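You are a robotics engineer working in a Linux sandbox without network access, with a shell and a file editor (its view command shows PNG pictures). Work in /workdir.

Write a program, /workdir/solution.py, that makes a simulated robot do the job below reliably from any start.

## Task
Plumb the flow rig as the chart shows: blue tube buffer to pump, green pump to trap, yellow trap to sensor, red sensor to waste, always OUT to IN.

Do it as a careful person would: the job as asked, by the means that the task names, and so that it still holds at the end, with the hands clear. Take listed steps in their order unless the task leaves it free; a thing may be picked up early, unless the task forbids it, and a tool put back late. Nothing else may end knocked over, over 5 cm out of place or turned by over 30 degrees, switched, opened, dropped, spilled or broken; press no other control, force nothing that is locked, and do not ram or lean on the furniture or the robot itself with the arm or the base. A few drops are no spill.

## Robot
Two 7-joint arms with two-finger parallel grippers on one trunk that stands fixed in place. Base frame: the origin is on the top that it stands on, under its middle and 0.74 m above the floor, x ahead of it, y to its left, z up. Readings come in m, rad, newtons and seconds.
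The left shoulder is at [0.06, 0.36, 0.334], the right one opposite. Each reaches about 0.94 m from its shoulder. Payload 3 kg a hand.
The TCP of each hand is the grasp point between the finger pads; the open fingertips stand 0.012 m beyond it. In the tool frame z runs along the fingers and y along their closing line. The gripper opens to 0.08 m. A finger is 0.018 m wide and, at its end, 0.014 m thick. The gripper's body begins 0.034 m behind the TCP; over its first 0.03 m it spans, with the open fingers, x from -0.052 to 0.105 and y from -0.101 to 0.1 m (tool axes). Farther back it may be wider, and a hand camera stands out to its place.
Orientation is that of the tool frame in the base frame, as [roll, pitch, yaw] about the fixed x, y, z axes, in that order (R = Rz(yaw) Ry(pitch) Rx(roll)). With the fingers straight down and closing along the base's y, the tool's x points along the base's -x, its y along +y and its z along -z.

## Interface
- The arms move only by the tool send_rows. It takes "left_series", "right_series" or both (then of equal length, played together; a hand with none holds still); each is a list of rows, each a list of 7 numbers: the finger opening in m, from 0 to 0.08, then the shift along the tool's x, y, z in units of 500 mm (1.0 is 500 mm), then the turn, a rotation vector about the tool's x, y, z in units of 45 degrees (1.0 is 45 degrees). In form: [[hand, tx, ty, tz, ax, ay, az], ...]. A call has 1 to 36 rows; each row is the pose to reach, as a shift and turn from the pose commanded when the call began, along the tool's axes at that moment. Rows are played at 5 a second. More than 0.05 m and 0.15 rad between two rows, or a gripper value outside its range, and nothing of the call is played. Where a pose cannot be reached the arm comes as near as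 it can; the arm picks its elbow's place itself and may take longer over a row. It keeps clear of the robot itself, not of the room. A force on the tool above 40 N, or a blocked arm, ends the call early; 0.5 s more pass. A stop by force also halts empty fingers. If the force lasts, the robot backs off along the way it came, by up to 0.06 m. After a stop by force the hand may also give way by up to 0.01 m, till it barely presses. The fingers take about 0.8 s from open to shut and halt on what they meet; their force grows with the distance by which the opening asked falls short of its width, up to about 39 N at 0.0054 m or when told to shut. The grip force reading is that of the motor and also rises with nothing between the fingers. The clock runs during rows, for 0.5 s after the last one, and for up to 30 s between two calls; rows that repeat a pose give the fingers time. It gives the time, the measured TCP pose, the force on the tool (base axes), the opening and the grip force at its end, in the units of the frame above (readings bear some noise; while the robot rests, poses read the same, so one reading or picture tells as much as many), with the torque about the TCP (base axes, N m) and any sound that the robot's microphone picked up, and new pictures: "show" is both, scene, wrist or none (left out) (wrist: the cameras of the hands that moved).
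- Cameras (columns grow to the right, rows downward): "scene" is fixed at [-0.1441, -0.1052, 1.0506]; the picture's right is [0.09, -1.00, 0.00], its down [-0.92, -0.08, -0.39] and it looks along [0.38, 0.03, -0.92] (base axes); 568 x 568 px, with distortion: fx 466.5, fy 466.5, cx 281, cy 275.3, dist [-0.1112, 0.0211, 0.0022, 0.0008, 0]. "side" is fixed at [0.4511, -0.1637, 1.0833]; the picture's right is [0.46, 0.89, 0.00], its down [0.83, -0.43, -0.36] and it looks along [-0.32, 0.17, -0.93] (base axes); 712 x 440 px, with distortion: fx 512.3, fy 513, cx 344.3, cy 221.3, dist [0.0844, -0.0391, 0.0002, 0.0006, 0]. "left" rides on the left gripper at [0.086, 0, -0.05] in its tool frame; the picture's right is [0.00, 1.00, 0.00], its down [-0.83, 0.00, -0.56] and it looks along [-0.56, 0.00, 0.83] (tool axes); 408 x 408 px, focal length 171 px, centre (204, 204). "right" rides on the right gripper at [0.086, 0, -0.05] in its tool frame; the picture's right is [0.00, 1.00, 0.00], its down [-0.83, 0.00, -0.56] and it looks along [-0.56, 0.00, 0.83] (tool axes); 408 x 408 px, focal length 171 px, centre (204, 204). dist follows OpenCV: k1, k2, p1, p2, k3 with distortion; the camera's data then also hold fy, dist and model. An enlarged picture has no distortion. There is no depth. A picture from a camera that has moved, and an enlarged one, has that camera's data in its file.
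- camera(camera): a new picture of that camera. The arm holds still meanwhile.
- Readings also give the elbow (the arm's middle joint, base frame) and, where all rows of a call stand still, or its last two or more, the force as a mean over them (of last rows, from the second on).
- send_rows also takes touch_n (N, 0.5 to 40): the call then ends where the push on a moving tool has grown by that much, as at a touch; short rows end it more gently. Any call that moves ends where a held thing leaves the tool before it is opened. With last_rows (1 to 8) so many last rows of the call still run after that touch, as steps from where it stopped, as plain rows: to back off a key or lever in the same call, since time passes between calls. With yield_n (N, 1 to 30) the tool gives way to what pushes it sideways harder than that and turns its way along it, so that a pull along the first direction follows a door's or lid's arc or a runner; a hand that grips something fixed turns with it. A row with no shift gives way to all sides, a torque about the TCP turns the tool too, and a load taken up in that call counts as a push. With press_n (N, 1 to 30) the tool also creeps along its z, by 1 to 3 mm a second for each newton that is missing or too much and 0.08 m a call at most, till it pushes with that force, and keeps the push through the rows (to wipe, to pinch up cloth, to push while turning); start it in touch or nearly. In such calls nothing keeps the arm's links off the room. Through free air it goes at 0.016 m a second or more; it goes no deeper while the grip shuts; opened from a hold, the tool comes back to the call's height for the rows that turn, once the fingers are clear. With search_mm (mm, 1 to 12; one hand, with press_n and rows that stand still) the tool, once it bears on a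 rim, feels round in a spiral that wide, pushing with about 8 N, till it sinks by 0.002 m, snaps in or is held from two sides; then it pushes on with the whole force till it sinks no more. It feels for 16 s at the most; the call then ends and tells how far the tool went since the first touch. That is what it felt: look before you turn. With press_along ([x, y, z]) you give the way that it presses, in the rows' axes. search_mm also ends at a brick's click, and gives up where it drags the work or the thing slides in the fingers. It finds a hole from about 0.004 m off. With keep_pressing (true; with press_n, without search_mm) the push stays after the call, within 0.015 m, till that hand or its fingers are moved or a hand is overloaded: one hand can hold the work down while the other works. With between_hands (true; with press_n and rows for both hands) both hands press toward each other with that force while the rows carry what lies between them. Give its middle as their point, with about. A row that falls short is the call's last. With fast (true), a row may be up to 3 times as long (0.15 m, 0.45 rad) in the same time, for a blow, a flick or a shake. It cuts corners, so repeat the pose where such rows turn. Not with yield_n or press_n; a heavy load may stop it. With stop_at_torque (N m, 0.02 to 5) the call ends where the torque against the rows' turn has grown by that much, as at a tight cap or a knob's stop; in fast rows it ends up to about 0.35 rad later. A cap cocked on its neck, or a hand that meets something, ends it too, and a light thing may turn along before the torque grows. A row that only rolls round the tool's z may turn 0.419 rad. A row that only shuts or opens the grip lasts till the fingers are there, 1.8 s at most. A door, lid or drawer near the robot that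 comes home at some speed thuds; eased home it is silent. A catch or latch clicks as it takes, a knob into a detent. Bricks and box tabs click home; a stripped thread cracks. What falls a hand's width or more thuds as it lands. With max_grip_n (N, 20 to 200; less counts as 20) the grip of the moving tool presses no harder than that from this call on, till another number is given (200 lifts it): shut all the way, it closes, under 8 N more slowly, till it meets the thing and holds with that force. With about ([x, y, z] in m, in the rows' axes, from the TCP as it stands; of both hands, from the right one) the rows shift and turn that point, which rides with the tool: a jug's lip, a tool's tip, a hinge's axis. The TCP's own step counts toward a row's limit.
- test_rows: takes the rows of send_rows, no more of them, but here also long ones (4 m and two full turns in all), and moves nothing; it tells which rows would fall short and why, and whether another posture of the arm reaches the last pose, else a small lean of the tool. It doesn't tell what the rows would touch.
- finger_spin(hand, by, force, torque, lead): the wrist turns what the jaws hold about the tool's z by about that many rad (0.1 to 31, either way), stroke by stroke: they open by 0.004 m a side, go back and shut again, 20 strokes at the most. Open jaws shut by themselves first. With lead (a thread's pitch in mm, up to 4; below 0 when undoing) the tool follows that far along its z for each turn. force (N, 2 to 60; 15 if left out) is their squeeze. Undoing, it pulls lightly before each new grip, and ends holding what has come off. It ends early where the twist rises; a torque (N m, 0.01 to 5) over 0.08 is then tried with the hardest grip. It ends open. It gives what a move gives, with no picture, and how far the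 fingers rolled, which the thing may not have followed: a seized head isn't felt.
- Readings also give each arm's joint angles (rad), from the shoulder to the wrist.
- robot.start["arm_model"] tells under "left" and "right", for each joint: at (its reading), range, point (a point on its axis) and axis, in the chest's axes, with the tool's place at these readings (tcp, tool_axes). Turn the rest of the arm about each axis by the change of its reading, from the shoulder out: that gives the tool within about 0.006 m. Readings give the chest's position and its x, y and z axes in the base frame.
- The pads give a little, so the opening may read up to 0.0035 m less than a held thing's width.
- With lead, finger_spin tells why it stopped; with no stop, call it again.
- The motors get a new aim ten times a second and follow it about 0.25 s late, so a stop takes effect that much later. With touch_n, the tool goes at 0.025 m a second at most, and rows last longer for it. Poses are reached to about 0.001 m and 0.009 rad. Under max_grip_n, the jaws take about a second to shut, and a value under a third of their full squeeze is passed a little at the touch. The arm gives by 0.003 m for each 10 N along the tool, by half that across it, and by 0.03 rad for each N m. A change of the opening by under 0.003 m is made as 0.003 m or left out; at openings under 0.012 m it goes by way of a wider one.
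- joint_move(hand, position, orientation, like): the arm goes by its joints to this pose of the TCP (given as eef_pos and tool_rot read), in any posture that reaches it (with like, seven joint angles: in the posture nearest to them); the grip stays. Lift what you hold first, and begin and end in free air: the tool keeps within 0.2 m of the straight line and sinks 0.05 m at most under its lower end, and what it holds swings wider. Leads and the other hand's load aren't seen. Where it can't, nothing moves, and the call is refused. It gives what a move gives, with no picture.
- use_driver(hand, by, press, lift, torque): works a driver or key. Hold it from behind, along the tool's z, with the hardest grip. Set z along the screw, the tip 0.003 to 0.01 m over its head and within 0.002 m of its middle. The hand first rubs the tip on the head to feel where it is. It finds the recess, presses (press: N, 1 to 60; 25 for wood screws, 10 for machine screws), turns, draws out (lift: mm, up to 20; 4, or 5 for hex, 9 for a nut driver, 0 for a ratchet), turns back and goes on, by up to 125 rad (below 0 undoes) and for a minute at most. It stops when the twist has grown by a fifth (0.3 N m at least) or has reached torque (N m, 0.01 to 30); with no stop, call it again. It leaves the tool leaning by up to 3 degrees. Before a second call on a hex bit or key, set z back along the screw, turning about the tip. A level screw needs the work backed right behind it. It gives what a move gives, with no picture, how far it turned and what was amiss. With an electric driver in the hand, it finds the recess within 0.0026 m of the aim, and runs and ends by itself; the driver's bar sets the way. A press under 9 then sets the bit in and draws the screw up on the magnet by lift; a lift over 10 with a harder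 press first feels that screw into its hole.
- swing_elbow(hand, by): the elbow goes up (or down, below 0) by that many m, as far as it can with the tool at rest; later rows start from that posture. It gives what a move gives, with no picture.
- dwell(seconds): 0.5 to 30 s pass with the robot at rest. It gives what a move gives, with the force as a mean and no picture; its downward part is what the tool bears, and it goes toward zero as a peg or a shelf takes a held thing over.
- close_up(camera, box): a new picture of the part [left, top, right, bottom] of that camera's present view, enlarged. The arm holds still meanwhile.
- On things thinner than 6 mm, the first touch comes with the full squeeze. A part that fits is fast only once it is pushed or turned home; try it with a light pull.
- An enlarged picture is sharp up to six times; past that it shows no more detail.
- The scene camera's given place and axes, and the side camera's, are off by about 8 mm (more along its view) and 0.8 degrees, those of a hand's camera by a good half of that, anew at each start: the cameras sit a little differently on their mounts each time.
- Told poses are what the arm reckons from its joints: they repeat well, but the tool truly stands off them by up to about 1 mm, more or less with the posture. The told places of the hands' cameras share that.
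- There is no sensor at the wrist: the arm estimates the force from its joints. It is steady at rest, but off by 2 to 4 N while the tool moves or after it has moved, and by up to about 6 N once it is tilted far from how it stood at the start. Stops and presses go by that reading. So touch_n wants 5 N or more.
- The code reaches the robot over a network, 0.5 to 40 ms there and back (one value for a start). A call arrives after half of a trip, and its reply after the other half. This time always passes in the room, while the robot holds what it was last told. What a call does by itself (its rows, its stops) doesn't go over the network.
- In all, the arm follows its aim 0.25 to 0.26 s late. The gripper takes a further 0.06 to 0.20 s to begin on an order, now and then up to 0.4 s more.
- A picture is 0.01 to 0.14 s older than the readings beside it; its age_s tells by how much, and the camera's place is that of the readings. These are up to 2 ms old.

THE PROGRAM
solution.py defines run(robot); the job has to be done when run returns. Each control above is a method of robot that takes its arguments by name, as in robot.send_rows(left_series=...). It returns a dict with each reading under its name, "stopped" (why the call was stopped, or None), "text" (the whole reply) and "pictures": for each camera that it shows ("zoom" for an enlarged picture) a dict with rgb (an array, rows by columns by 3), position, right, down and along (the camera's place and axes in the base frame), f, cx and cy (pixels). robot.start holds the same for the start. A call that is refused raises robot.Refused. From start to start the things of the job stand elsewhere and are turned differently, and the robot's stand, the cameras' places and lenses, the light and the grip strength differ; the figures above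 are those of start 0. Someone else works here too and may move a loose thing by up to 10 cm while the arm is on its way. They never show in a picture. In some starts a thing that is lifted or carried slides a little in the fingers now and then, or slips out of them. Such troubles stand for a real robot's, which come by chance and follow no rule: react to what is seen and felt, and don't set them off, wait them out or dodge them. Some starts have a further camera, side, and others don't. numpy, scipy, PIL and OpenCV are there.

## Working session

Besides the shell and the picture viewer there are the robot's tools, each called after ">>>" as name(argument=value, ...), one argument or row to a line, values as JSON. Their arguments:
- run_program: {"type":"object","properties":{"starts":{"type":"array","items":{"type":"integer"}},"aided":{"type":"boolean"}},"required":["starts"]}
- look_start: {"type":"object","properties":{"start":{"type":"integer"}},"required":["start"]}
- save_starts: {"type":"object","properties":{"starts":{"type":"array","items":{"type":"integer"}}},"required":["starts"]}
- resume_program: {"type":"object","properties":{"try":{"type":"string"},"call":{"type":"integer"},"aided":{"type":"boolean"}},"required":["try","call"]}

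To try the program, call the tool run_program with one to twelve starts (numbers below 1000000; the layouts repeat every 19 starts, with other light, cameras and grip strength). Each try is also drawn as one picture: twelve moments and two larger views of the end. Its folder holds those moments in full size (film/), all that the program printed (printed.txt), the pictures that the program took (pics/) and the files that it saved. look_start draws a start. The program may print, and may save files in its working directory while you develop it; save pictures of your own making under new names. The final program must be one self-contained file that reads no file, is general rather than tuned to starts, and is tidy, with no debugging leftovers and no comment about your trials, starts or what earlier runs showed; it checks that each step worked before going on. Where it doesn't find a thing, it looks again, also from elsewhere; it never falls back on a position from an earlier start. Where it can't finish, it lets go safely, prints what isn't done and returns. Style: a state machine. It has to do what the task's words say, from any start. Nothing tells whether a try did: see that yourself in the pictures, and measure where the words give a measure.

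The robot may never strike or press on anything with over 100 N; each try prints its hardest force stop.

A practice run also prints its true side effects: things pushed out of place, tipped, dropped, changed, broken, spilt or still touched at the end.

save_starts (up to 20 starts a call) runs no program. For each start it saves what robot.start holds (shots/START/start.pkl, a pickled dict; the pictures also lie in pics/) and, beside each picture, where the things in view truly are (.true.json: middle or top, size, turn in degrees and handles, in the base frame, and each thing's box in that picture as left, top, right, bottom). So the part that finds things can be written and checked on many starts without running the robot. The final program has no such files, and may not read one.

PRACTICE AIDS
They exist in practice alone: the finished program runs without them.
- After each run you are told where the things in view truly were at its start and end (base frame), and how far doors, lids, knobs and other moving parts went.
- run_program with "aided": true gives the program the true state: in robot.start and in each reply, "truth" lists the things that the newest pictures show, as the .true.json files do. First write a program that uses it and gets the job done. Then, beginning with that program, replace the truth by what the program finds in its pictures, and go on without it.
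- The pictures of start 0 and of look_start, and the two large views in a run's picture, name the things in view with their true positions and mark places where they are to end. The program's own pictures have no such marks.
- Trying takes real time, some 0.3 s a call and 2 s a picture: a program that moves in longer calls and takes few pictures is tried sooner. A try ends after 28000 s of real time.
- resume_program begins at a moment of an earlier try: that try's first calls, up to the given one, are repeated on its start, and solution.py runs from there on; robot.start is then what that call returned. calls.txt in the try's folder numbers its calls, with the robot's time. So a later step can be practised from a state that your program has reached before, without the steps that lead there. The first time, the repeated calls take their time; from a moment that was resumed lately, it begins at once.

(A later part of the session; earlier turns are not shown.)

```bash
cd /workdir && wc -l src/*.py && cat src/a_model.py
```

```text
  195 src/a_model.py
  381 src/b_see.py
  239 src/c_plan.py
  165 src/d_move.py
  756 src/e_job.py
 1736 total
"""Plumb the flow rig: join each module's OUT to the next one's IN with the tube of its colour.

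The program is a state machine (class Plumber). Each hand's camera is first calibrated on the
rig's ports. Then each connector is looked for, measured from three sides, gripped by its collar
(after being laid out afresh if it lies badly), carried to its port and pressed in until it snaps.
Lengths are in metres and angles in degrees, in the base frame unless a comment says otherwise.
"""
import contextlib
import itertools
from dataclasses import dataclass, field, replace

import cv2
import numpy as np
from scipy.optimize import least_squares
from scipy.spatial.transform import Rotation

# The job: the colour of each tube, the module whose OUT it leaves and the one whose IN it enters.
JOB = (("blue", "BUFFER", "PUMP"), ("green", "PUMP", "TRAP"),
       ("yellow", "TRAP", "SENSOR"), ("red", "SENSOR", "WASTE"))

# The build of the rig. Its frame: x into the panel, y along it to the left, z up from the table.
MODULES = ("BUFFER", "TRAP", "PUMP", "SENSOR", "WASTE")
MODULE_PITCH, MODULE_WIDTH, MODULE_DEPTH, MODULE_HEIGHT = 0.112, 0.096, 0.095, 0.085
MODULE_TOPS = {"BUFFER": (0.031, 0.19), "TRAP": (0.0185, 0.14), "PUMP": (0.031, 0.11),
               "SENSOR": (0.036, 0.098), "WASTE": (0.031, 0.19)}  # radius and height
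PORT_OFFSETS = {"IN": 0.026, "OUT": -0.026}  # a module's only port is in its middle
PORT_HEIGHT, PORT_HOLE, PORT_RING = 0.047, 0.0034, 0.0082
BAND_HEIGHT = 0.0745

# A connector along its axis, from its middle: (rear, front, radius) of each part.
COLLAR, RELIEF, NOSE = (-0.013, 0.011, 0.0065), (-0.021, -0.013, 0.0035), (0.011, 0.021, 0.003)
TUBE_RADIUS, TUBE_LENGTH = 0.0023, 0.36

# Paints after white balance: hue, its tolerance, and the saturations of "none" and "all".
PAINTS = {"blue": (226, 14, 0.20, 0.48), "green": (132, 30, 0.12, 0.32),
          "yellow": (46, 18, 0.30, 0.58), "red": (0, 20, 0.26, 0.54)}

UP = np.array([0.0, 0.0, 1.0])
CIRCLE = np.array([[np.cos(turn), np.sin(turn)] for turn in np.radians(np.arange(0, 360, 12))])


def unit(vector):
    return vector / np.linalg.norm(vector, axis=-1, keepdims=True)


def wrap(angle):
    return (angle + 180.0) % 360.0 - 180.0


def grid(*ranges):
    """All combinations of the values in the ranges, along a new last axis."""
    return np.stack(np.meshgrid(*ranges, indexing="ij"), axis=-1)


def attitude(yaw=0.0, pitch=0.0, roll=0.0):
    """The axes (as columns) of a thing that points along +x, turned left, nose up and rolled."""
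    return Rotation.from_euler("ZYX", [yaw, -pitch, roll], degrees=True).as_matrix()


def tool_axes(yaw=0.0, tilt=0.0, roll=0.0):
    """Fingers down and the camera behind them; a positive tilt points the fingers forward."""
    return attitude(yaw, tilt, roll) @ np.diag([-1.0, 1.0, -1.0])


def heading_of(direction):
    return np.degrees(np.arctan2(direction[1], direction[0]))


def pitch_of(direction):
    return np.degrees(np.arcsin(np.clip(direction[2], -1.0, 1.0)))


@dataclass(frozen=True)
class Port:
    """A port of the rig and the colour that belongs in it."""
    colour: str
    module: str
    kind: str

    def __str__(self):
        return f"{self.colour} tube in {self.module} {self.kind}"

    @property
    def partner(self):
        """The port for the tube's other end."""
        return next(port for port in PORTS if port.colour == self.colour and port != self)


PORTS = [Port(colour, module, kind) for colour, source, sink in JOB
         for module, kind in ((source, "OUT"), (sink, "IN"))]


@dataclass
class Pose:
    position: np.ndarray
    axes: np.ndarray

    def __matmul__(self, other):
        return Pose(self.place(other.position), self.axes @ other.axes)

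    def place(self, points):
        return self.position + np.asarray(points) @ self.axes.T

    def inverse(self):
        return Pose(-self.position @ self.axes, self.axes.T)

    def shifted(self, shift):
        return Pose(self.position + shift, self.axes)

    def drawn_back(self, distance):
        return self.shifted(-distance * self.axes[:, 2])

    def at_height(self, z):
        return self.shifted((z - self.position[2]) * UP)

    def is_near(self, other, distance, turn):
        return (np.linalg.norm(self.position - other.position) < distance
                and np.abs(self.axes - other.axes).max() < np.radians(turn))

    def towards(self, goal, step, turn=0.12):
        """Poses on the straight way to the goal, at most step (m) and turn (rad) apart."""
        shift = goal.position - self.position
        twist = Rotation.from_matrix(self.axes.T @ goal.axes).as_rotvec()
        count = int(max(np.linalg.norm(shift) / step, np.linalg.norm(twist) / turn)) + 1
        return [Pose(self.position + part * shift,
                     self.axes @ Rotation.from_rotvec(part * twist).as_matrix())
                for part in np.arange(1, count + 1) / count]


@dataclass
class Connector:
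    centre: np.ndarray
    axis: np.ndarray  # from the tube to the nose
    quality: float = 1.0

    def at(self, along):
        return self.centre + np.multiply.outer(along, self.axis)

    def rims(self, rear, front, radius):
        """Points round the two ends of a cylinder on the connector's axis."""
        side = unit(np.cross(self.axis, UP + [1e-3, 0.0, 0.0]))
        ring = CIRCLE @ np.array([side, np.cross(self.axis, side)])
        return (self.at([rear, front])[:, None] + radius * ring).reshape(-1, 3)


class Rig:
    """Where the rig stands: the middle of its panel's foot, and its turn."""

    def __init__(self, x, y, z, yaw):
        self.pose = np.array([x, y, z, yaw])
        self.origin, self.yaw, self.axes = self.pose[:3], yaw, attitude(yaw)
        self.inward = self.axes[:, 0]

    def to_base(self, points):
        return self.origin + np.asarray(points) @ self.axes.T

    def to_rig(self, points):
        return (np.asarray(points) - self.origin) @ self.axes

    @staticmethod
    def module_y(module):
        return MODULE_PITCH * ((len(MODULES) - 1) / 2 - MODULES.index(module))

    @classmethod
    def port_y(cls, port):
        paired = sum(other.module == port.module for other in PORTS) > 1
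        return cls.module_y(port.module) + paired * PORT_OFFSETS[port.kind]

    def mouth(self, port):
        return self.to_base([0.0, self.port_y(port), PORT_HEIGHT])

    def outward(self, port):
        """The way along the panel from the port's partner to the port."""
        return np.sign(self.port_y(port) - self.port_y(port.partner)) * self.axes[:, 1]

    def seat(self, port):
        """A connector that is home in this port."""
        return Connector(self.mouth(port) - COLLAR[1] * self.inward, self.inward)

    def clearance(self, points, plugged):
        """The least distance of the points from the rig and from the plugged connectors."""
        half = self.module_y(MODULES[0]) + MODULE_PITCH / 2
        reach = (COLLAR[1] - RELIEF[0]) / 2
        # Upright blocks: middle x and y, half length and width, a radius round that, and height.
        blocks = [(MODULE_DEPTH / 2, 0.0, MODULE_DEPTH / 2, half, 0.0, MODULE_HEIGHT)]
        blocks += [(0.046, self.module_y(module), 0.0, 0.0, radius, height)
                   for module, (radius, height) in MODULE_TOPS.items()]
        blocks += [(-reach, self.port_y(port), reach, COLLAR[2], 0.0, PORT_HEIGHT + COLLAR[2])
                   for port in plugged]
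        blocks, local = np.array(blocks), self.to_rig(points)[:, None]
        beside = np.maximum(np.abs(local[..., :2] - blocks[:, :2]) - blocks[:, 2:4], 0.0)
        beside = np.maximum(np.linalg.norm(beside, axis=-1) - blocks[:, 4], 0.0)
        return float(np.hypot(beside, np.maximum(local[..., 2] - blocks[:, 5], 0.0)).min())
```

```bash
cd /workdir && cat src/c_plan.py
```

```text
# ---------------------------------------------------------------------------------------------
# Planning grips
# ---------------------------------------------------------------------------------------------

PLUG_SPOT = -0.007  # where along a connector it is held for plugging
MOST_LEAN = 36.0
SHOULDER = np.array([0.06, 0.36, 0.334])  # the left one
HOVER = 0.04
PAD_HALF, PAD_TIP, PAD_THICKNESS = 0.009, 0.012, 0.014
STIFF_LENGTH = 0.06  # so much tube turns with the hand; the rest trails like a rope
WRIST_BACK = 0.21  # from the tool's point to the wrist
# Level shifts, forward and sideways, at which the fingers may come down beside a hanging tube.
SIDESTEPS = grid(0.008 * np.arange(-4, 5), 0.006 * np.arange(-5, 6), [0.0]).reshape(-1, 3)

# Points on the underside of the hand's body, its sensor box, its camera and the wrist (tool axes).
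_ACROSS = np.linspace(-0.1, 0.1, 21)
_ROUND = np.array([attitude(yaw)[:, 0] for yaw in range(0, 360, 30)])
HAND_BODY = np.concatenate([points.reshape(-1, 3) for points in (
    grid([-0.019, 0.0, 0.019], _ACROSS, [-0.034]), grid([-0.03, 0.03], _ACROSS[::2], [-0.07]),
    grid([-0.052], [-0.016, 0.0, 0.016], [-0.049, -0.086]),
    grid([0.0975], [-0.02, 0.0, 0.02], [-0.055]), grid([0.074, 0.109], [-0.02, 0.02], [-0.07]),
    0.045 * _ROUND - 0.107 * UP, 0.055 * _ROUND - 0.16 * UP, 0.075 * _ROUND - WRIST_BACK * UP)])


def hand_points(pose, opening):
    sides = np.array([-1.0, 1.0])
    faces = np.outer(sides, opening / 2 + np.array([0, PAD_THICKNESS])).ravel()
    tips = grid(PAD_HALF * sides, faces, [PAD_TIP, -0.005])
    roots = grid(0.011 * sides, sides * (opening / 2 + 0.026), [-0.03])
    return pose.place(np.concatenate([tips.reshape(-1, 3), roots.reshape(-1, 3), HAND_BODY]))


def lowest_height(axes):
    """The height of the tool's point at which the fingertips just clear the table."""
    return PAD_TIP * abs(axes[2, 2]) + PAD_HALF * abs(axes[2, 0]) + 0.0008


def trunk_gap(pose, side):
    """How much room the trunk leaves the wrist of the arm on that side, up to what is ample."""
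    x, y, _ = pose.drawn_back(WRIST_BACK).position
    return min(x + 0.6 * max(abs(side * y + 0.03) - 0.05, 0.0), 0.15)


def strain(pose, side):
    """The cost of a pose near the limits of the arm on that side; infinite well beyond them."""
    wrist, hand = (pose.drawn_back(back).position * [1, side, 1] for back in (WRIST_BACK, 0.11))
    yaw = side * heading_of(-pose.axes[:, 0])
    leeway = min(np.linalg.norm((wrist - SHOULDER)[:2]) - 0.26,  # the elbow folds no further
                 np.linalg.norm((hand - SHOULDER * [1, -1, 1])[:2]) - 0.195,  # the other arm's foot
                 np.linalg.norm(hand[:2]) - 0.13,  # the trunk
                 wrist[0] + 0.4 * wrist[1] - 0.0018 * yaw - 0.02)  # the hand turns no further
    if leeway < -0.04:
        return np.inf
    return (60.0 * max(0.025 - leeway, 0.0) + 15.0 * (0.15 - trunk_gap(pose, side))
            + 0.015 * max(abs(yaw) - 35.0, 0.0))


def intrusion(points, radii, half_x, half_y, bottom):
    """How far balls at these points (tool axes) reach into a box that comes down to bottom."""
    x, y, z = np.moveaxis(points, -1, 0)
    inside = np.minimum.reduce([half_x - np.abs(x), half_y - np.abs(y), bottom - z]) + radii
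    return inside.max(axis=-1, initial=0.0)


@dataclass
class Grip:
    """A way to take hold of a connector, or of its tube at the distance -spot behind it."""
    connector: Connector
    spot: float
    point: np.ndarray
    pose: Pose
    opening: float
    held: Pose  # of the connector in the tool's frame, once the jaws have turned it into line
    cost: float = 0.0
    fit_to_plug: bool = False
    presses: int = 0
    sidestep: np.ndarray = field(default_factory=lambda: np.zeros(3))

    @property
    def crest(self):
        """The height at which the fingertips pass over what is to be gripped."""
        return self.point[2] + (COLLAR[2] if self.on_collar else RELIEF[2]) + 0.0015

    @property
    def way_in(self):
        """Poses that lead down at the sidestep, level to above the grip, and down to it."""
        rise = self.crest + lowest_height(self.pose.axes) - self.pose.position[2]
        near = self.pose.drawn_back(rise / -self.pose.axes[2, 2])
        slide = [near.shifted(self.sidestep), near] if self.sidestep.any() else []
        return [self.pose.drawn_back(HOVER).shifted(self.sidestep), *slide, self.pose]

    @property
    def on_collar(self):
        return self.spot > RELIEF[0]

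    @property
    def trailing(self):
        """The length of tube that trails between the stiff piece in the hand and the connector."""
        return max(-self.spot - STIFF_LENGTH, 0.0)

    @property
    def facing(self):
        """Whether the nose points away from the camera, as it must for plugging."""
        return self.held.axes[0, 0] < 0

    @property
    def lean(self):
        """How far the fingers point toward the nose; that keeps the hand off the rig's bottles."""
        return pitch_of(self.held.axes[:, 0])

    @property
    def by_the_rim(self):
        """Whether the collar has slid so far forward that a push would pull it from the jaws."""
        return self.held.inverse().position[0] < COLLAR[0] - 0.003

    @property
    def widths(self):
        """The least and the most that the jaws read when they hold this and nothing else."""
        return 0.009 if self.on_collar else 0.0015, 0.0135 if self.spot > -0.03 else 0.0075


def make_grip(connector, spot, point, way, yaw, tilt, lift):
    """The grip at a point where connector or tube runs along way, the hand turned by yaw."""
    axes = tool_axes(yaw, tilt)
    pose = Pose(np.r_[point[:2], max(point[2] + lift, lowest_height(axes))], axes)
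    heading = yaw if abs(wrap(yaw - heading_of(way))) < 90 else yaw + 180
    lying = Pose(point, attitude(heading, pitch_of(way) if spot > RELIEF[0] else 0.0))
    skew = np.radians(wrap(heading - heading_of(way)))
    width = 2 * COLLAR[2] if spot > RELIEF[0] - PAD_HALF else 2 * RELIEF[2]
    opening = width / np.cos(skew) + 2 * PAD_HALF * abs(np.tan(skew)) + 0.008
    held = pose.inverse() @ lying.shifted(-spot * lying.axes[:, 0])
    return Grip(connector, spot, point, pose, opening, held, 1.4 * abs(skew))


def plan_way_in(grip, cloud, rig, plugged):
    """Choose the grip's sidestep. Returns the cost of the tubes that the hand meets on its way.

    A tube that hangs well above the connector is nudged aside by the fingers' outsides."""
    points, radii = grip.pose.inverse().place(cloud[:, :3]), cloud[:, 3]
    fingers = np.array([PAD_HALF + 0.001, grip.opening / 2 + PAD_THICKNESS + 0.001, PAD_TIP])
    body = max(intrusion(points, radii, 0.02, 0.1, -0.034),
               intrusion(points - [0.092, 0.0, 0.0], radii, 0.02, 0.02, -0.055))
    lying = cloud[:, 2] < grip.crest + 0.005
    tips = intrusion(points[lying], radii[lying], *fingers)
    cost = 30 * min(body, 0.03) + 1500 * min(tips, 0.004)
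    hanging = ~lying & (np.abs(points[:, :2]).max(axis=1) < 0.065)
    shifts = SIDESTEPS @ attitude(heading_of(-grip.pose.axes[:, 0])).T
    met = intrusion(points[hanging] - (shifts @ grip.pose.axes)[:, None], radii[hanging] + 0.001,
                    *fingers)
    nudges = np.linalg.norm(shifts, axis=1)
    price = 100 + 4000 * max(rig.to_rig(grip.point)[0] + 0.075, 0.0)  # dear where tubes begin
    costs = 1500 * np.minimum(met, 0.008) + (price + 6000 * nudges) * nudges
    for index in np.argsort(costs)[:12]:
        grip.sidestep = shifts[index]
        if all(rig.clearance(hand_points(pose, grip.opening), plugged) > 0.003
               for pose in grip.way_in[:-1]):
            return cost + costs[index]
    return np.inf


def room_at_port(grip, rig, port):
    """How far the hand stays off the rig when it pushes the connector home; 0 if it can't."""
    if not grip.facing or abs(grip.spot - PLUG_SPOT) > 0.004 or grip.lean > MOST_LEAN:
        return 0.0
    home = Pose(rig.seat(port).centre, rig.axes) @ grip.held.inverse()
    return rig.clearance(home.place(HAND_BODY), ())


def winding_risk(point, port, clouds, rig, plugged):
    """The tube that would be lost to detours if it were lifted here, inside other tubes' loops.

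    It passes under such a loop, so it gets wound round it when it is carried out over it."""
    own, risk = [rig.port_y(end) for end in (port, port.partner)], 0.0
    for other in plugged:
        low, high = sorted(rig.port_y(end) for end in (other, other.partner))
        apart = max(low - max(own), min(own) - high)
        if other.kind == "IN" and other.partner in plugged and apart > 0.0:
            cloud = clouds[other.colour]
            abreast = cloud[np.abs(cloud[:, 1] - point[1]) < 0.01, 0]
            if abreast.min() < point[0] if len(abreast) else low < rig.to_rig(point)[1] < high:
                risk += apart
    return risk


def grips_at(connector, spot, point, way, port, cloud, rig, plugged):
    """Every grip at one place that keeps the hand off the rig, with its cost."""
    manners = [(tilt, 0.007) for tilt in (-28.0, -15.0, 0.0, 13.0)]  # tilt and lift
    skews = (-45, -30, -15, 0, 15, 30, 45)
    if spot > RELIEF[0]:
        manners += [(tilt, 0.009) for tilt in (7.0, 18.0, 22.0, 26.0, 30.0)] + [(0.0, 0.0103)]
        skews = range(-40, 41, 10)
    for flip, skew, (tilt, lift) in itertools.product((0, 180), skews, manners):
        yaw = wrap(heading_of(way) + flip + skew)
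        if abs(yaw) > 115:
            continue
        grip = make_grip(connector, spot, point, way, yaw, tilt, lift)
        room = rig.clearance(hand_points(grip.pose, grip.opening), plugged)
        if room < 0.003:
            continue
        spare = room_at_port(grip, rig, port) if lift < 0.01 else 0.0
        grip.fit_to_plug = spare > 0.004 and (spot == PLUG_SPOT or abs(skew) < 15)
        grip.cost += plan_way_in(grip, cloud, rig, plugged) + 0.06 * max(abs(skew) - 30, 0)
        grip.cost += 100 * max(0.007 - room, 0) + 0.004 * abs(tilt - 13.0) + (lift > 0.01)
        grip.cost += 40 * abs(spot - PLUG_SPOT) if grip.on_collar else 2.0 - 15 * spot
        grip.cost += 12 * grip.trailing
        grip.cost += 60 * max(0.0075 - spare, 0.0) + 0.08 * max(grip.lean - 27.0, 0.0)
        grip.cost += 1.2 * (not grip.fit_to_plug)
        grip.cost += (1.5 if grip.trailing else 3.5) * (not grip.facing)
        yield grip


def line_behind(connector, cloud):
    """(spot, point, way to the nose) along a connector and the tube behind it."""
    spots = (0.017, 0.011, 0.005, -0.001, PLUG_SPOT, -0.0105, -0.016, -0.021)
    return ([(spot, connector.at(spot), connector.axis) for spot in spots]
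            + [(-distance, point, way) for distance, point, way in trace_tube(connector, cloud)])


def line_from(anchor, colour, clouds):
    """The same along a tube from its other end, as far as it meets no other tube."""
    others = np.concatenate([cloud for name, cloud in clouds.items() if name != colour])
    line = []
    for distance, point, way in trace_tube(anchor, clouds[colour], TUBE_LENGTH - 0.07):
        if np.linalg.norm(others[:, :2] - point[:2], axis=1).min(initial=1.0) < 0.005:
            break
        line.append((distance - TUBE_LENGTH, point, -way))
    return line


def possible_grips(connector, line, port, clouds, rig, plugged):
    """The grips along a line that leads to this connector."""
    own = clouds[port.colour]
    others = [cloud for colour, cloud in clouds.items() if colour != port.colour]
    for spot, point, way in line:
        if -0.25 < spot < COLLAR[1]:
            near = np.array([place for along, place, _ in line if abs(along - spot) < 0.06])
            apart = np.linalg.norm((own[:, None, :3] - near) * [1, 1, 0.3], axis=2).min(axis=1)
            cloud = np.concatenate([own[apart > 0.007], *others])
            yield from grips_at(connector, spot, point, way, port, cloud, rig, plugged)
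```

```bash
cd /workdir && sed -n 1,380p src/e_job.py
```

```text
# ---------------------------------------------------------------------------------------------
# The state machine
# ---------------------------------------------------------------------------------------------

MOST_LOOKS = 24  # for one port
MOST_PARKING_LOOKS = 10
MOST_IDLE_LOOKS = 3
MOST_INSPECTIONS = 12
MOST_SETBACKS = 30
PARKING = 0.085  # how far beyond its port an end is laid that has to wait
PLUGGING_LIMIT = 0.1  # how far toward its own side an arm can plug
# Places (x, y, tilt) by way of which the left hand may travel; leaning back unwinds the arm.
DETOURS = ([], [(0.215, -0.04, 8.0)], [(0.22, -0.04, -10.0)])
# How the left hand may turn and roll to get at a port, plainest first; the right one mirrors it.
APPROACHES = np.array([(0, 0), (0, 8), (0, -8), (0, 15), (0, -15), (0, 22), (0, -22), (-2, -15),
                       (-2, -22), (-3.5, -22), (-3.5, -28)])
# Turns and slopes about a port's mouth that free a connector which sticks half way.
ROCKING = [(0, 0), (0, 0), (0, 0), (0, 2), (0, 4), (0, 6), (0, 8), (0, 8), (3, 6), (3, 3), (0, 3),
           (-3, 3), (-3, 0), (0, -2), (0, -4), (0, -4), (0, -1)]


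@dataclass
class Effort:
    """What has been tried for the port in hand."""
    port: Port
    looks: int = 0
    idle_looks: int = 0  # since the tube was last moved
    snags: int = 0
    rechecked: bool = False
    parking: bool = False  # the end for this port is only to be laid out of the way
    parked: Connector = None  # the tube's other end, once it lies there
    stuck: set = field(default_factory=set)  # arms that found no good grip as things lie
    too_short: set = field(default_factory=set)  # arms that didn't reach the port
    bad_grips: list = field(default_factory=list)
    used_spots: list = field(default_factory=list)


class Plumber:
    """Each state is a method that returns the next state; None ends the job."""

    def __init__(self, robot):
        self.robot = robot
        readings = dict(robot.start)
        self.arms = [Arm(robot, readings, "left", 1), Arm(robot, readings, "right", -1)]
        self.arm = None  # the arm at work; the other one is parked
        self.plugged, self.given_up = set(), []
        self.effort = self.grip = self.overview = self.target = self.failed_state = None
        self.crept, self.reseated = [], []  # ports whose connector has crept out a little
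        self.connectors, self.lines, self.clouds = [], [], {}
        self.setbacks = self.inspections = 0
        self.verified = False

    def run(self):
        state = self.clear_the_way
        while state is not None and self.setbacks < MOST_SETBACKS + 5:
            try:
                state = state()
            except (Setback, self.robot.Refused) as setback:
                print(f"{state.__name__}: {setback}")
                self.setbacks += 1
                self.failed_state, state = state, self.recover
        missing = [str(port) for port in PORTS if port not in self.plugged]
        print("Not done: " + "; ".join(missing) if missing else "All four tubes are plugged in.")

    # --- getting about ------------------------------------------------------------------------

    @property
    def rig(self):
        return self.arm.rig

    @property
    def popped(self):
        """Whether a connector was heard to come out since the last inspection."""
        return any(arm.heard_pop for arm in self.arms) and self.inspections < MOST_INSPECTIONS

    def other_arm(self):
        return self.arms[self.arm is self.arms[0]]

    def room(self, pose):
        """How far the hand and the connector in it would be from the rig at this pose."""
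        if self.rig is None:
            return np.inf
        points = hand_points(pose, self.arm.opening)
        if self.holding() and self.grip.on_collar:
            points = np.r_[points, (pose @ self.grip.held).place([[NOSE[1], 0.0, -NOSE[2]]])]
        return self.rig.clearance(points, self.plugged)

    def slack(self, pose):
        """The length of tube to spare between the hand at this pose and the end that is plugged."""
        if not self.holding() or self.effort.port.partner not in self.plugged:
            return np.inf
        held, stub = min(self.grip.spot, RELIEF[0]), 0.03  # the tube leaves each hold straight
        tail = (pose @ self.grip.held).place([held - stub, 0.0, 0.0])
        root = self.rig.seat(self.effort.port.partner).at(RELIEF[0] - stub)
        return TUBE_LENGTH + held + RELIEF[0] - 2 * stub - np.linalg.norm(tail - root)

    def routes(self, goal):
        """Ways to the goal that pass over the tubes and clear the rig, the most direct first."""
        here, side = self.arm.pose, self.arm.side
        gap = min(trunk_gap(here, side), trunk_gap(goal, side)) - 0.008
        margin = min(0.005, self.room(here), self.room(goal)) - 0.001
        spare = min(0.0, self.slack(here), self.slack(goal)) - 0.015
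        choices = [TRAVEL_HEIGHTS] if self.holding() else [TRAVEL_HEIGHTS[1:], TRAVEL_HEIGHTS[:1]]
        if here.is_near(goal, 0.025, 20) and min(here.position[2], goal.position[2]) > 0.04:
            yield [goal]
        for heights, detour in itertools.product(choices, DETOURS):
            for height, slant in itertools.product(heights, (False, True)):
                start, end = (pose.drawn_back(rise / -pose.axes[2, 2]) if slant else
                              pose.shifted(rise * UP) for pose in (here, goal)
                              for rise in [max(height - pose.position[2], 0.0)])
                middle = [Pose(np.array([x, y * side, height]), tool_axes(0.0, tilt))
                          for x, y, tilt in detour]
                way = [here, start, *middle, end, goal]
                legs = [(a, b) for a, b in zip(way, way[1:]) if not a.is_near(b, 0.002, 0.5)]
                if all(self.room(pose) > margin and self.slack(pose) > spare
                       and trunk_gap(pose, side) > gap
                       for a, b in legs for pose in a.towards(b, 0.015)):
                    yield [b for _, b in legs[:-1]] + [goal]
                    break

    def route(self, goal, *then):
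        """A way to the goal that the arm can follow, also on through further poses; or None."""
        return next((way for way in self.routes(goal) if self.arm.can_reach(*way, *then)), None)

    def travel(self, goal):
        """Go to the goal, or as near to it as the arm comes.

        An empty hand rises from among the tubes gently, and gives way to one that clings to it."""
        arm = self.arm
        rising = self.plugged and not self.holding() and arm.pose.position[2] < 0.085
        for limit in (6.0, 6.0, 7.0, 8.0, 15.0):
            way = self.route(goal)
            if way is None and not self.holding() and arm.pose.position[2] < 0.15:
                opening = arm.opening
                arm.retrace(0.15)
                arm.opening, rising, way = opening, False, self.route(goal)
            way = way or [*self.routes(goal), None][0]
            if way is None:
                raise Setback("there is no clear way")
            if not rising:
                return self.follow(*way)
            if arm.haul(way, limit, 0.02):
                return None
            aside = arm.pose.shifted(0.025 * unit(arm.pull * [1, 1, 0] - 2.0 * self.rig.inward))
            if self.room(aside) > 0.0:
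                arm.move(aside, step=0.012)
        raise Setback("a tube clings to the hand")

    def follow(self, *way):
        """Go along a way; with a tube in the hand, gently enough not to pull the others out.

        A tube that catches with one end plugged may be winding round another one. It is taken
        all the way back, to be drawn out from the plugged side."""
        if not (self.holding() and self.plugged):
            return self.arm.move(*way, step=0.025 if self.holding() else 0.04)
        effort = self.effort
        winding = effort.port.partner in self.plugged and self.grip.spot > -0.1
        limit = min(6.0 + 1.5 * effort.snags ** 2, 30.0)
        if not self.arm.haul(way, limit, 0.5 if winding else 0.04):
            effort.snags += 1
            effort.idle_looks = MOST_IDLE_LOOKS * winding
            self.note_bad_grip()
            self.put_down()
            raise Setback("the tube is caught")

    def first_in_reach(self, options, approach):
        """The first option with a pose that the hand gets to by way of approach(option)."""
        failed = []
        for option in options:
            if len(failed) < 40 and not any(option.pose.is_near(pose, 0.02, 3) for pose in failed):
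                if self.route(approach(option), option.pose):
                    return option
                failed.append(option.pose)
        return None

    def come_up(self):
        """Bring the working hand up to its ready pose, in a posture with the elbow on top."""
        arm = self.arm
        if arm.miss(arm.ready_pose) > 0.01:
            self.travel(arm.ready_pose)
        if arm.pose.position[2] < 0.24:
            arm.raise_whole(0.31)
        if arm.pose.position[2] < 0.24:
            raise Setback("the hand doesn't come up")
        if arm.twisted or arm.miss(arm.ready_pose) > 0.01:
            arm.swing_to(arm.ready_pose, WORK_JOINTS)

    def put_arm_away(self):
        if self.arm is not None:
            self.come_up()
            self.arm.swing_to(self.arm.park_pose, PARK_JOINTS)
            self.arm = None

    def take_arm(self, arm):
        if arm is not self.arm:
            self.put_arm_away()
            self.arm = arm
            arm.swing_to(arm.ready_pose, WORK_JOINTS)

    def look(self, points=None):
        """A picture from the working hand, without the connectors that are plugged in."""
        view = self.arm.look(points)
        for port in self.plugged:
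            view.hide(self.rig.seat(port).rims(RELIEF[0], COLLAR[1], COLLAR[2] + 0.0015))
        return view

    def holding(self):
        return (self.grip is not None and self.arm.opening == 0.0
                and self.arm.width > self.grip.widths[0])

    def let_go(self, gap=0.011):
        """Open the fingers by that much and draw the hand back along them."""
        self.grip = None
        self.arm.set_opening(float(np.clip(self.arm.width + gap, 0.018, 0.08)))
        self.arm.move(self.arm.pose.drawn_back(0.024), step=0.012)

    def put_down(self):
        """Lower what the hand holds to just above the table, and let go of it."""
        if self.holding():
            self.arm.feel_to(self.arm.pose.at_height(0.028))
        self.grip = None
        self.arm.set_opening(max(self.arm.opening, 0.025))

    def back_off(self):
        """Get the hand out of a tight place, by the first of a few ways that is free."""
        here = self.arm.pose
        goals = [here.shifted(shift) for shift in (
            [0.015, 0.0, 0.025], [0.0, 0.0, 0.03], [-0.02, 0.0, 0.02], [-0.02, 0.0, 0.0],
            [0.0, -0.04 * np.sign(here.position[1]), 0.01])]
        for goal in sorted(goals, key=lambda goal: -min(self.room(goal), 0.006)):
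            if self.room(goal) > 0.0:
                with contextlib.suppress(Setback):
                    return self.arm.move(goal, step=0.015)

    def can_plug(self, arm):
        return (arm.side * self.rig.mouth(self.effort.port)[1] < PLUGGING_LIMIT
                and arm.name not in self.effort.too_short)

    # --- getting ready ------------------------------------------------------------------------

    def clear_the_way(self):
        """Park both hands high above the far side of the table."""
        for arm in sorted(self.arms, key=lambda arm: arm.side * arm.pose.position[1]):
            x, y, z = arm.pose.position
            arm.opening = 0.08
            arm.move(Pose(np.array([min(x, 0.54), y, max(z, 0.42)]), tool_axes()), arm.park_pose)
            arm.swing_to(arm.park_pose, PARK_JOINTS)
        return self.find_the_rig

    def find_the_rig(self):
        """With each hand: find the rig, then calibrate the camera on its ports."""
        for arm in self.arms:
            for y, tilt in ((0.0, 12.0), (-0.08, 5.0), (0.05, 20.0)):
                if arm.rig is None:
                    self.take_arm(arm)
                    self.come_up()
                    arm.move(Pose(np.array([0.23, y * arm.side, 0.24]), tool_axes(0.0, tilt)))
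                    self.calibrate_arm(arm, find_rig(arm.look()))
            if arm.rig is None:
                print(f"The {arm.name} camera doesn't find the rig.")
                return self.finish
        return self.choose_port

    def calibrate_arm(self, arm, rough):
        if rough is None:
            return
        arm.rig, views, side, result = rough, [], arm.side, None
        try:
            for y, z, yaw, tilt, roll in ((0.03, 0.11, -30, 10, 0), (-0.04, 0.11, 25, 10, 0),
                                          (-0.14, 0.11, 0, 20, 0), (-0.10, 0.16, 0, -10, 15)):
                self.travel(Pose(rough.to_base([-0.065, y * side, z]),
                                 tool_axes(rough.yaw + yaw * side, tilt, roll * side)))
                field_of_view = CAMERA_PLACE + around(UP, 0.82) @ CAMERA_AXES
                views.append(arm.look(arm.pose.place(field_of_view)))
            result = calibrate(views, rough)
        finally:
            arm.mount, arm.rig = result or (np.zeros(6), None)

    # --- finding a connector ------------------------------------------------------------------

    def choose_port(self):
        """Take the tubes in their order; a port that was given up gets a second turn at the end."""
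        waiting = [port for port in PORTS
                   if port not in self.plugged and self.given_up.count(port) < 2]
        if self.crept and not waiting:
            return self.reseat
        if self.popped or not (waiting or self.verified or self.inspections >= MOST_INSPECTIONS):
            return self.inspect
        if not waiting:
            return self.finish
        self.effort = Effort(min(waiting, key=self.given_up.count))
        return self.seek

    def lag(self, end, ends):
        """How far this end of the tube lies from the side that belongs to the port in hand.

        Each end goes to the port on its own side, so that the tube doesn't get twisted."""
        side = self.rig.outward(self.effort.port)
        return max(other.centre @ side for other in ends) - end.centre @ side

    def loops_round(self, port):
        """The number of plugged tubes whose two ends lie to either side of the port."""
        return sum(Rig.port_y(other) < Rig.port_y(port) < Rig.port_y(other.partner)
                   for other in self.plugged if other.partner in self.plugged)

    @property
    def anchor(self):
        """The other end of the tube in hand, if that is plugged or parked."""
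        partner = self.effort.port.partner
        return self.rig.seat(partner) if partner in self.plugged else self.effort.parked

    def order_ends(self, ends):
        """Decide which port of a loose tube comes first: the farther, as its end tows the other.

        But there is no room to handle an end before a port that lies amid other tubes. That port
        comes first, from the open side, after the other end has been parked out of the way."""
        effort = self.effort
        easy, hard = sorted((effort.port, effort.port.partner), key=self.loops_round)
        effort.parking, effort.parked = False, None
        if easy in self.given_up or hard in self.given_up:
            return
        if self.loops_round(hard) - self.loops_round(easy) > 1:
            beyond = [(end.centre - self.rig.mouth(easy)) @ self.rig.outward(easy) for end in ends]
            if max(beyond) > PARKING - 0.035 or (len(ends) > 1 and min(beyond) > -0.03):
                effort.parked = ends[np.argmax(beyond)]
            effort.parking = effort.parked is None and effort.looks < MOST_PARKING_LOOKS
            effort.port = easy if effort.parking else hard
        elif effort.looks == 0:
            middle = np.mean([end.centre[1] for end in ends])
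            effort.port = max(easy, hard, key=lambda port: abs(self.rig.mouth(port)[1] - middle))

    def seek(self):
        """Look over the whole table for a loose end of the right colour, and choose an arm."""
        effort, arm = self.effort, self.arm
        if self.popped:
            return self.inspect
        if effort.looks >= MOST_LOOKS:
            self.given_up.append(effort.port)
            return self.choose_port
        arm.opening = 0.08
        if arm.twisted:
            self.come_up()
        y = (0.0, -0.1, 0.04)[effort.idle_looks // 2 % 3] * arm.side
        self.travel(Pose(np.array([self.rig.origin[0] - 0.02, y, 0.24]), tool_axes(0.0, -20.0)))
        self.overview = self.look()
        loose = [port for port in (effort.port, effort.port.partner) if port not in self.plugged]
        ends = spot_connectors([self.overview], effort.port.colour, self.rig, (-0.4, 0.4),
                               (COLLAR[2],), 0.3)[:len(loose)]
        ends = [end for end in ends if end.quality > ends[0].quality - 0.25]
        if ends and len(loose) > 1:
            self.order_ends(ends)
        if effort.idle_looks >= MOST_IDLE_LOOKS and self.anchor:
            return self.follow_tube
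        ends = [end for end in ends if end is not effort.parked]
        if not ends:
            self.target = self.rig.to_base([-0.1, (0.0, 0.17, -0.17)[effort.idle_looks % 3], 0.0])
            return self.survey
        ends = sorted(ends, key=lambda end: self.lag(end, ends))
        end = ends[effort.idle_looks // 2 % len(ends)]
        close = [one.centre for one in ends if np.linalg.norm(one.centre - end.centre) < 0.1]
        self.target = np.mean(close, axis=0)
        self.take_arm(min(self.arms, key=lambda arm: self.arm_cost(arm, end.centre)))
        return self.survey

    def arm_cost(self, arm, place):
        """Arms work best on the side away from them; the one that can plug is preferred."""
        ys = arm.side * np.array([place[1], self.rig.mouth(self.effort.port)[1]])
        hardship = strain(Pose(place + 0.008 * UP, tool_axes(0.0, 13.0)), arm.side)
        return (20.0 * (arm.name in self.effort.stuck) + 2.0 * (not self.can_plug(arm))
                + 2.0 * min(hardship, 4.0)
                + 0.5 * (arm is not self.arm) + 8.0 * max(*ys, 0.03))

    def measure(self):
        """Measure the connectors and the tubes about the target from three sides."""
        effort, side, views = self.effort, self.arm.side, []
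        effort.looks += 1
        effort.idle_looks += 1
        self.arm.opening = 0.08
        x, y = self.rig.origin[0], -side * np.clip(-side * self.target[1], 0.0, 0.12)
        area = around(np.array([min(self.target[0] - 0.02, x - 0.11), self.target[1], 0.0]), 0.125)
```

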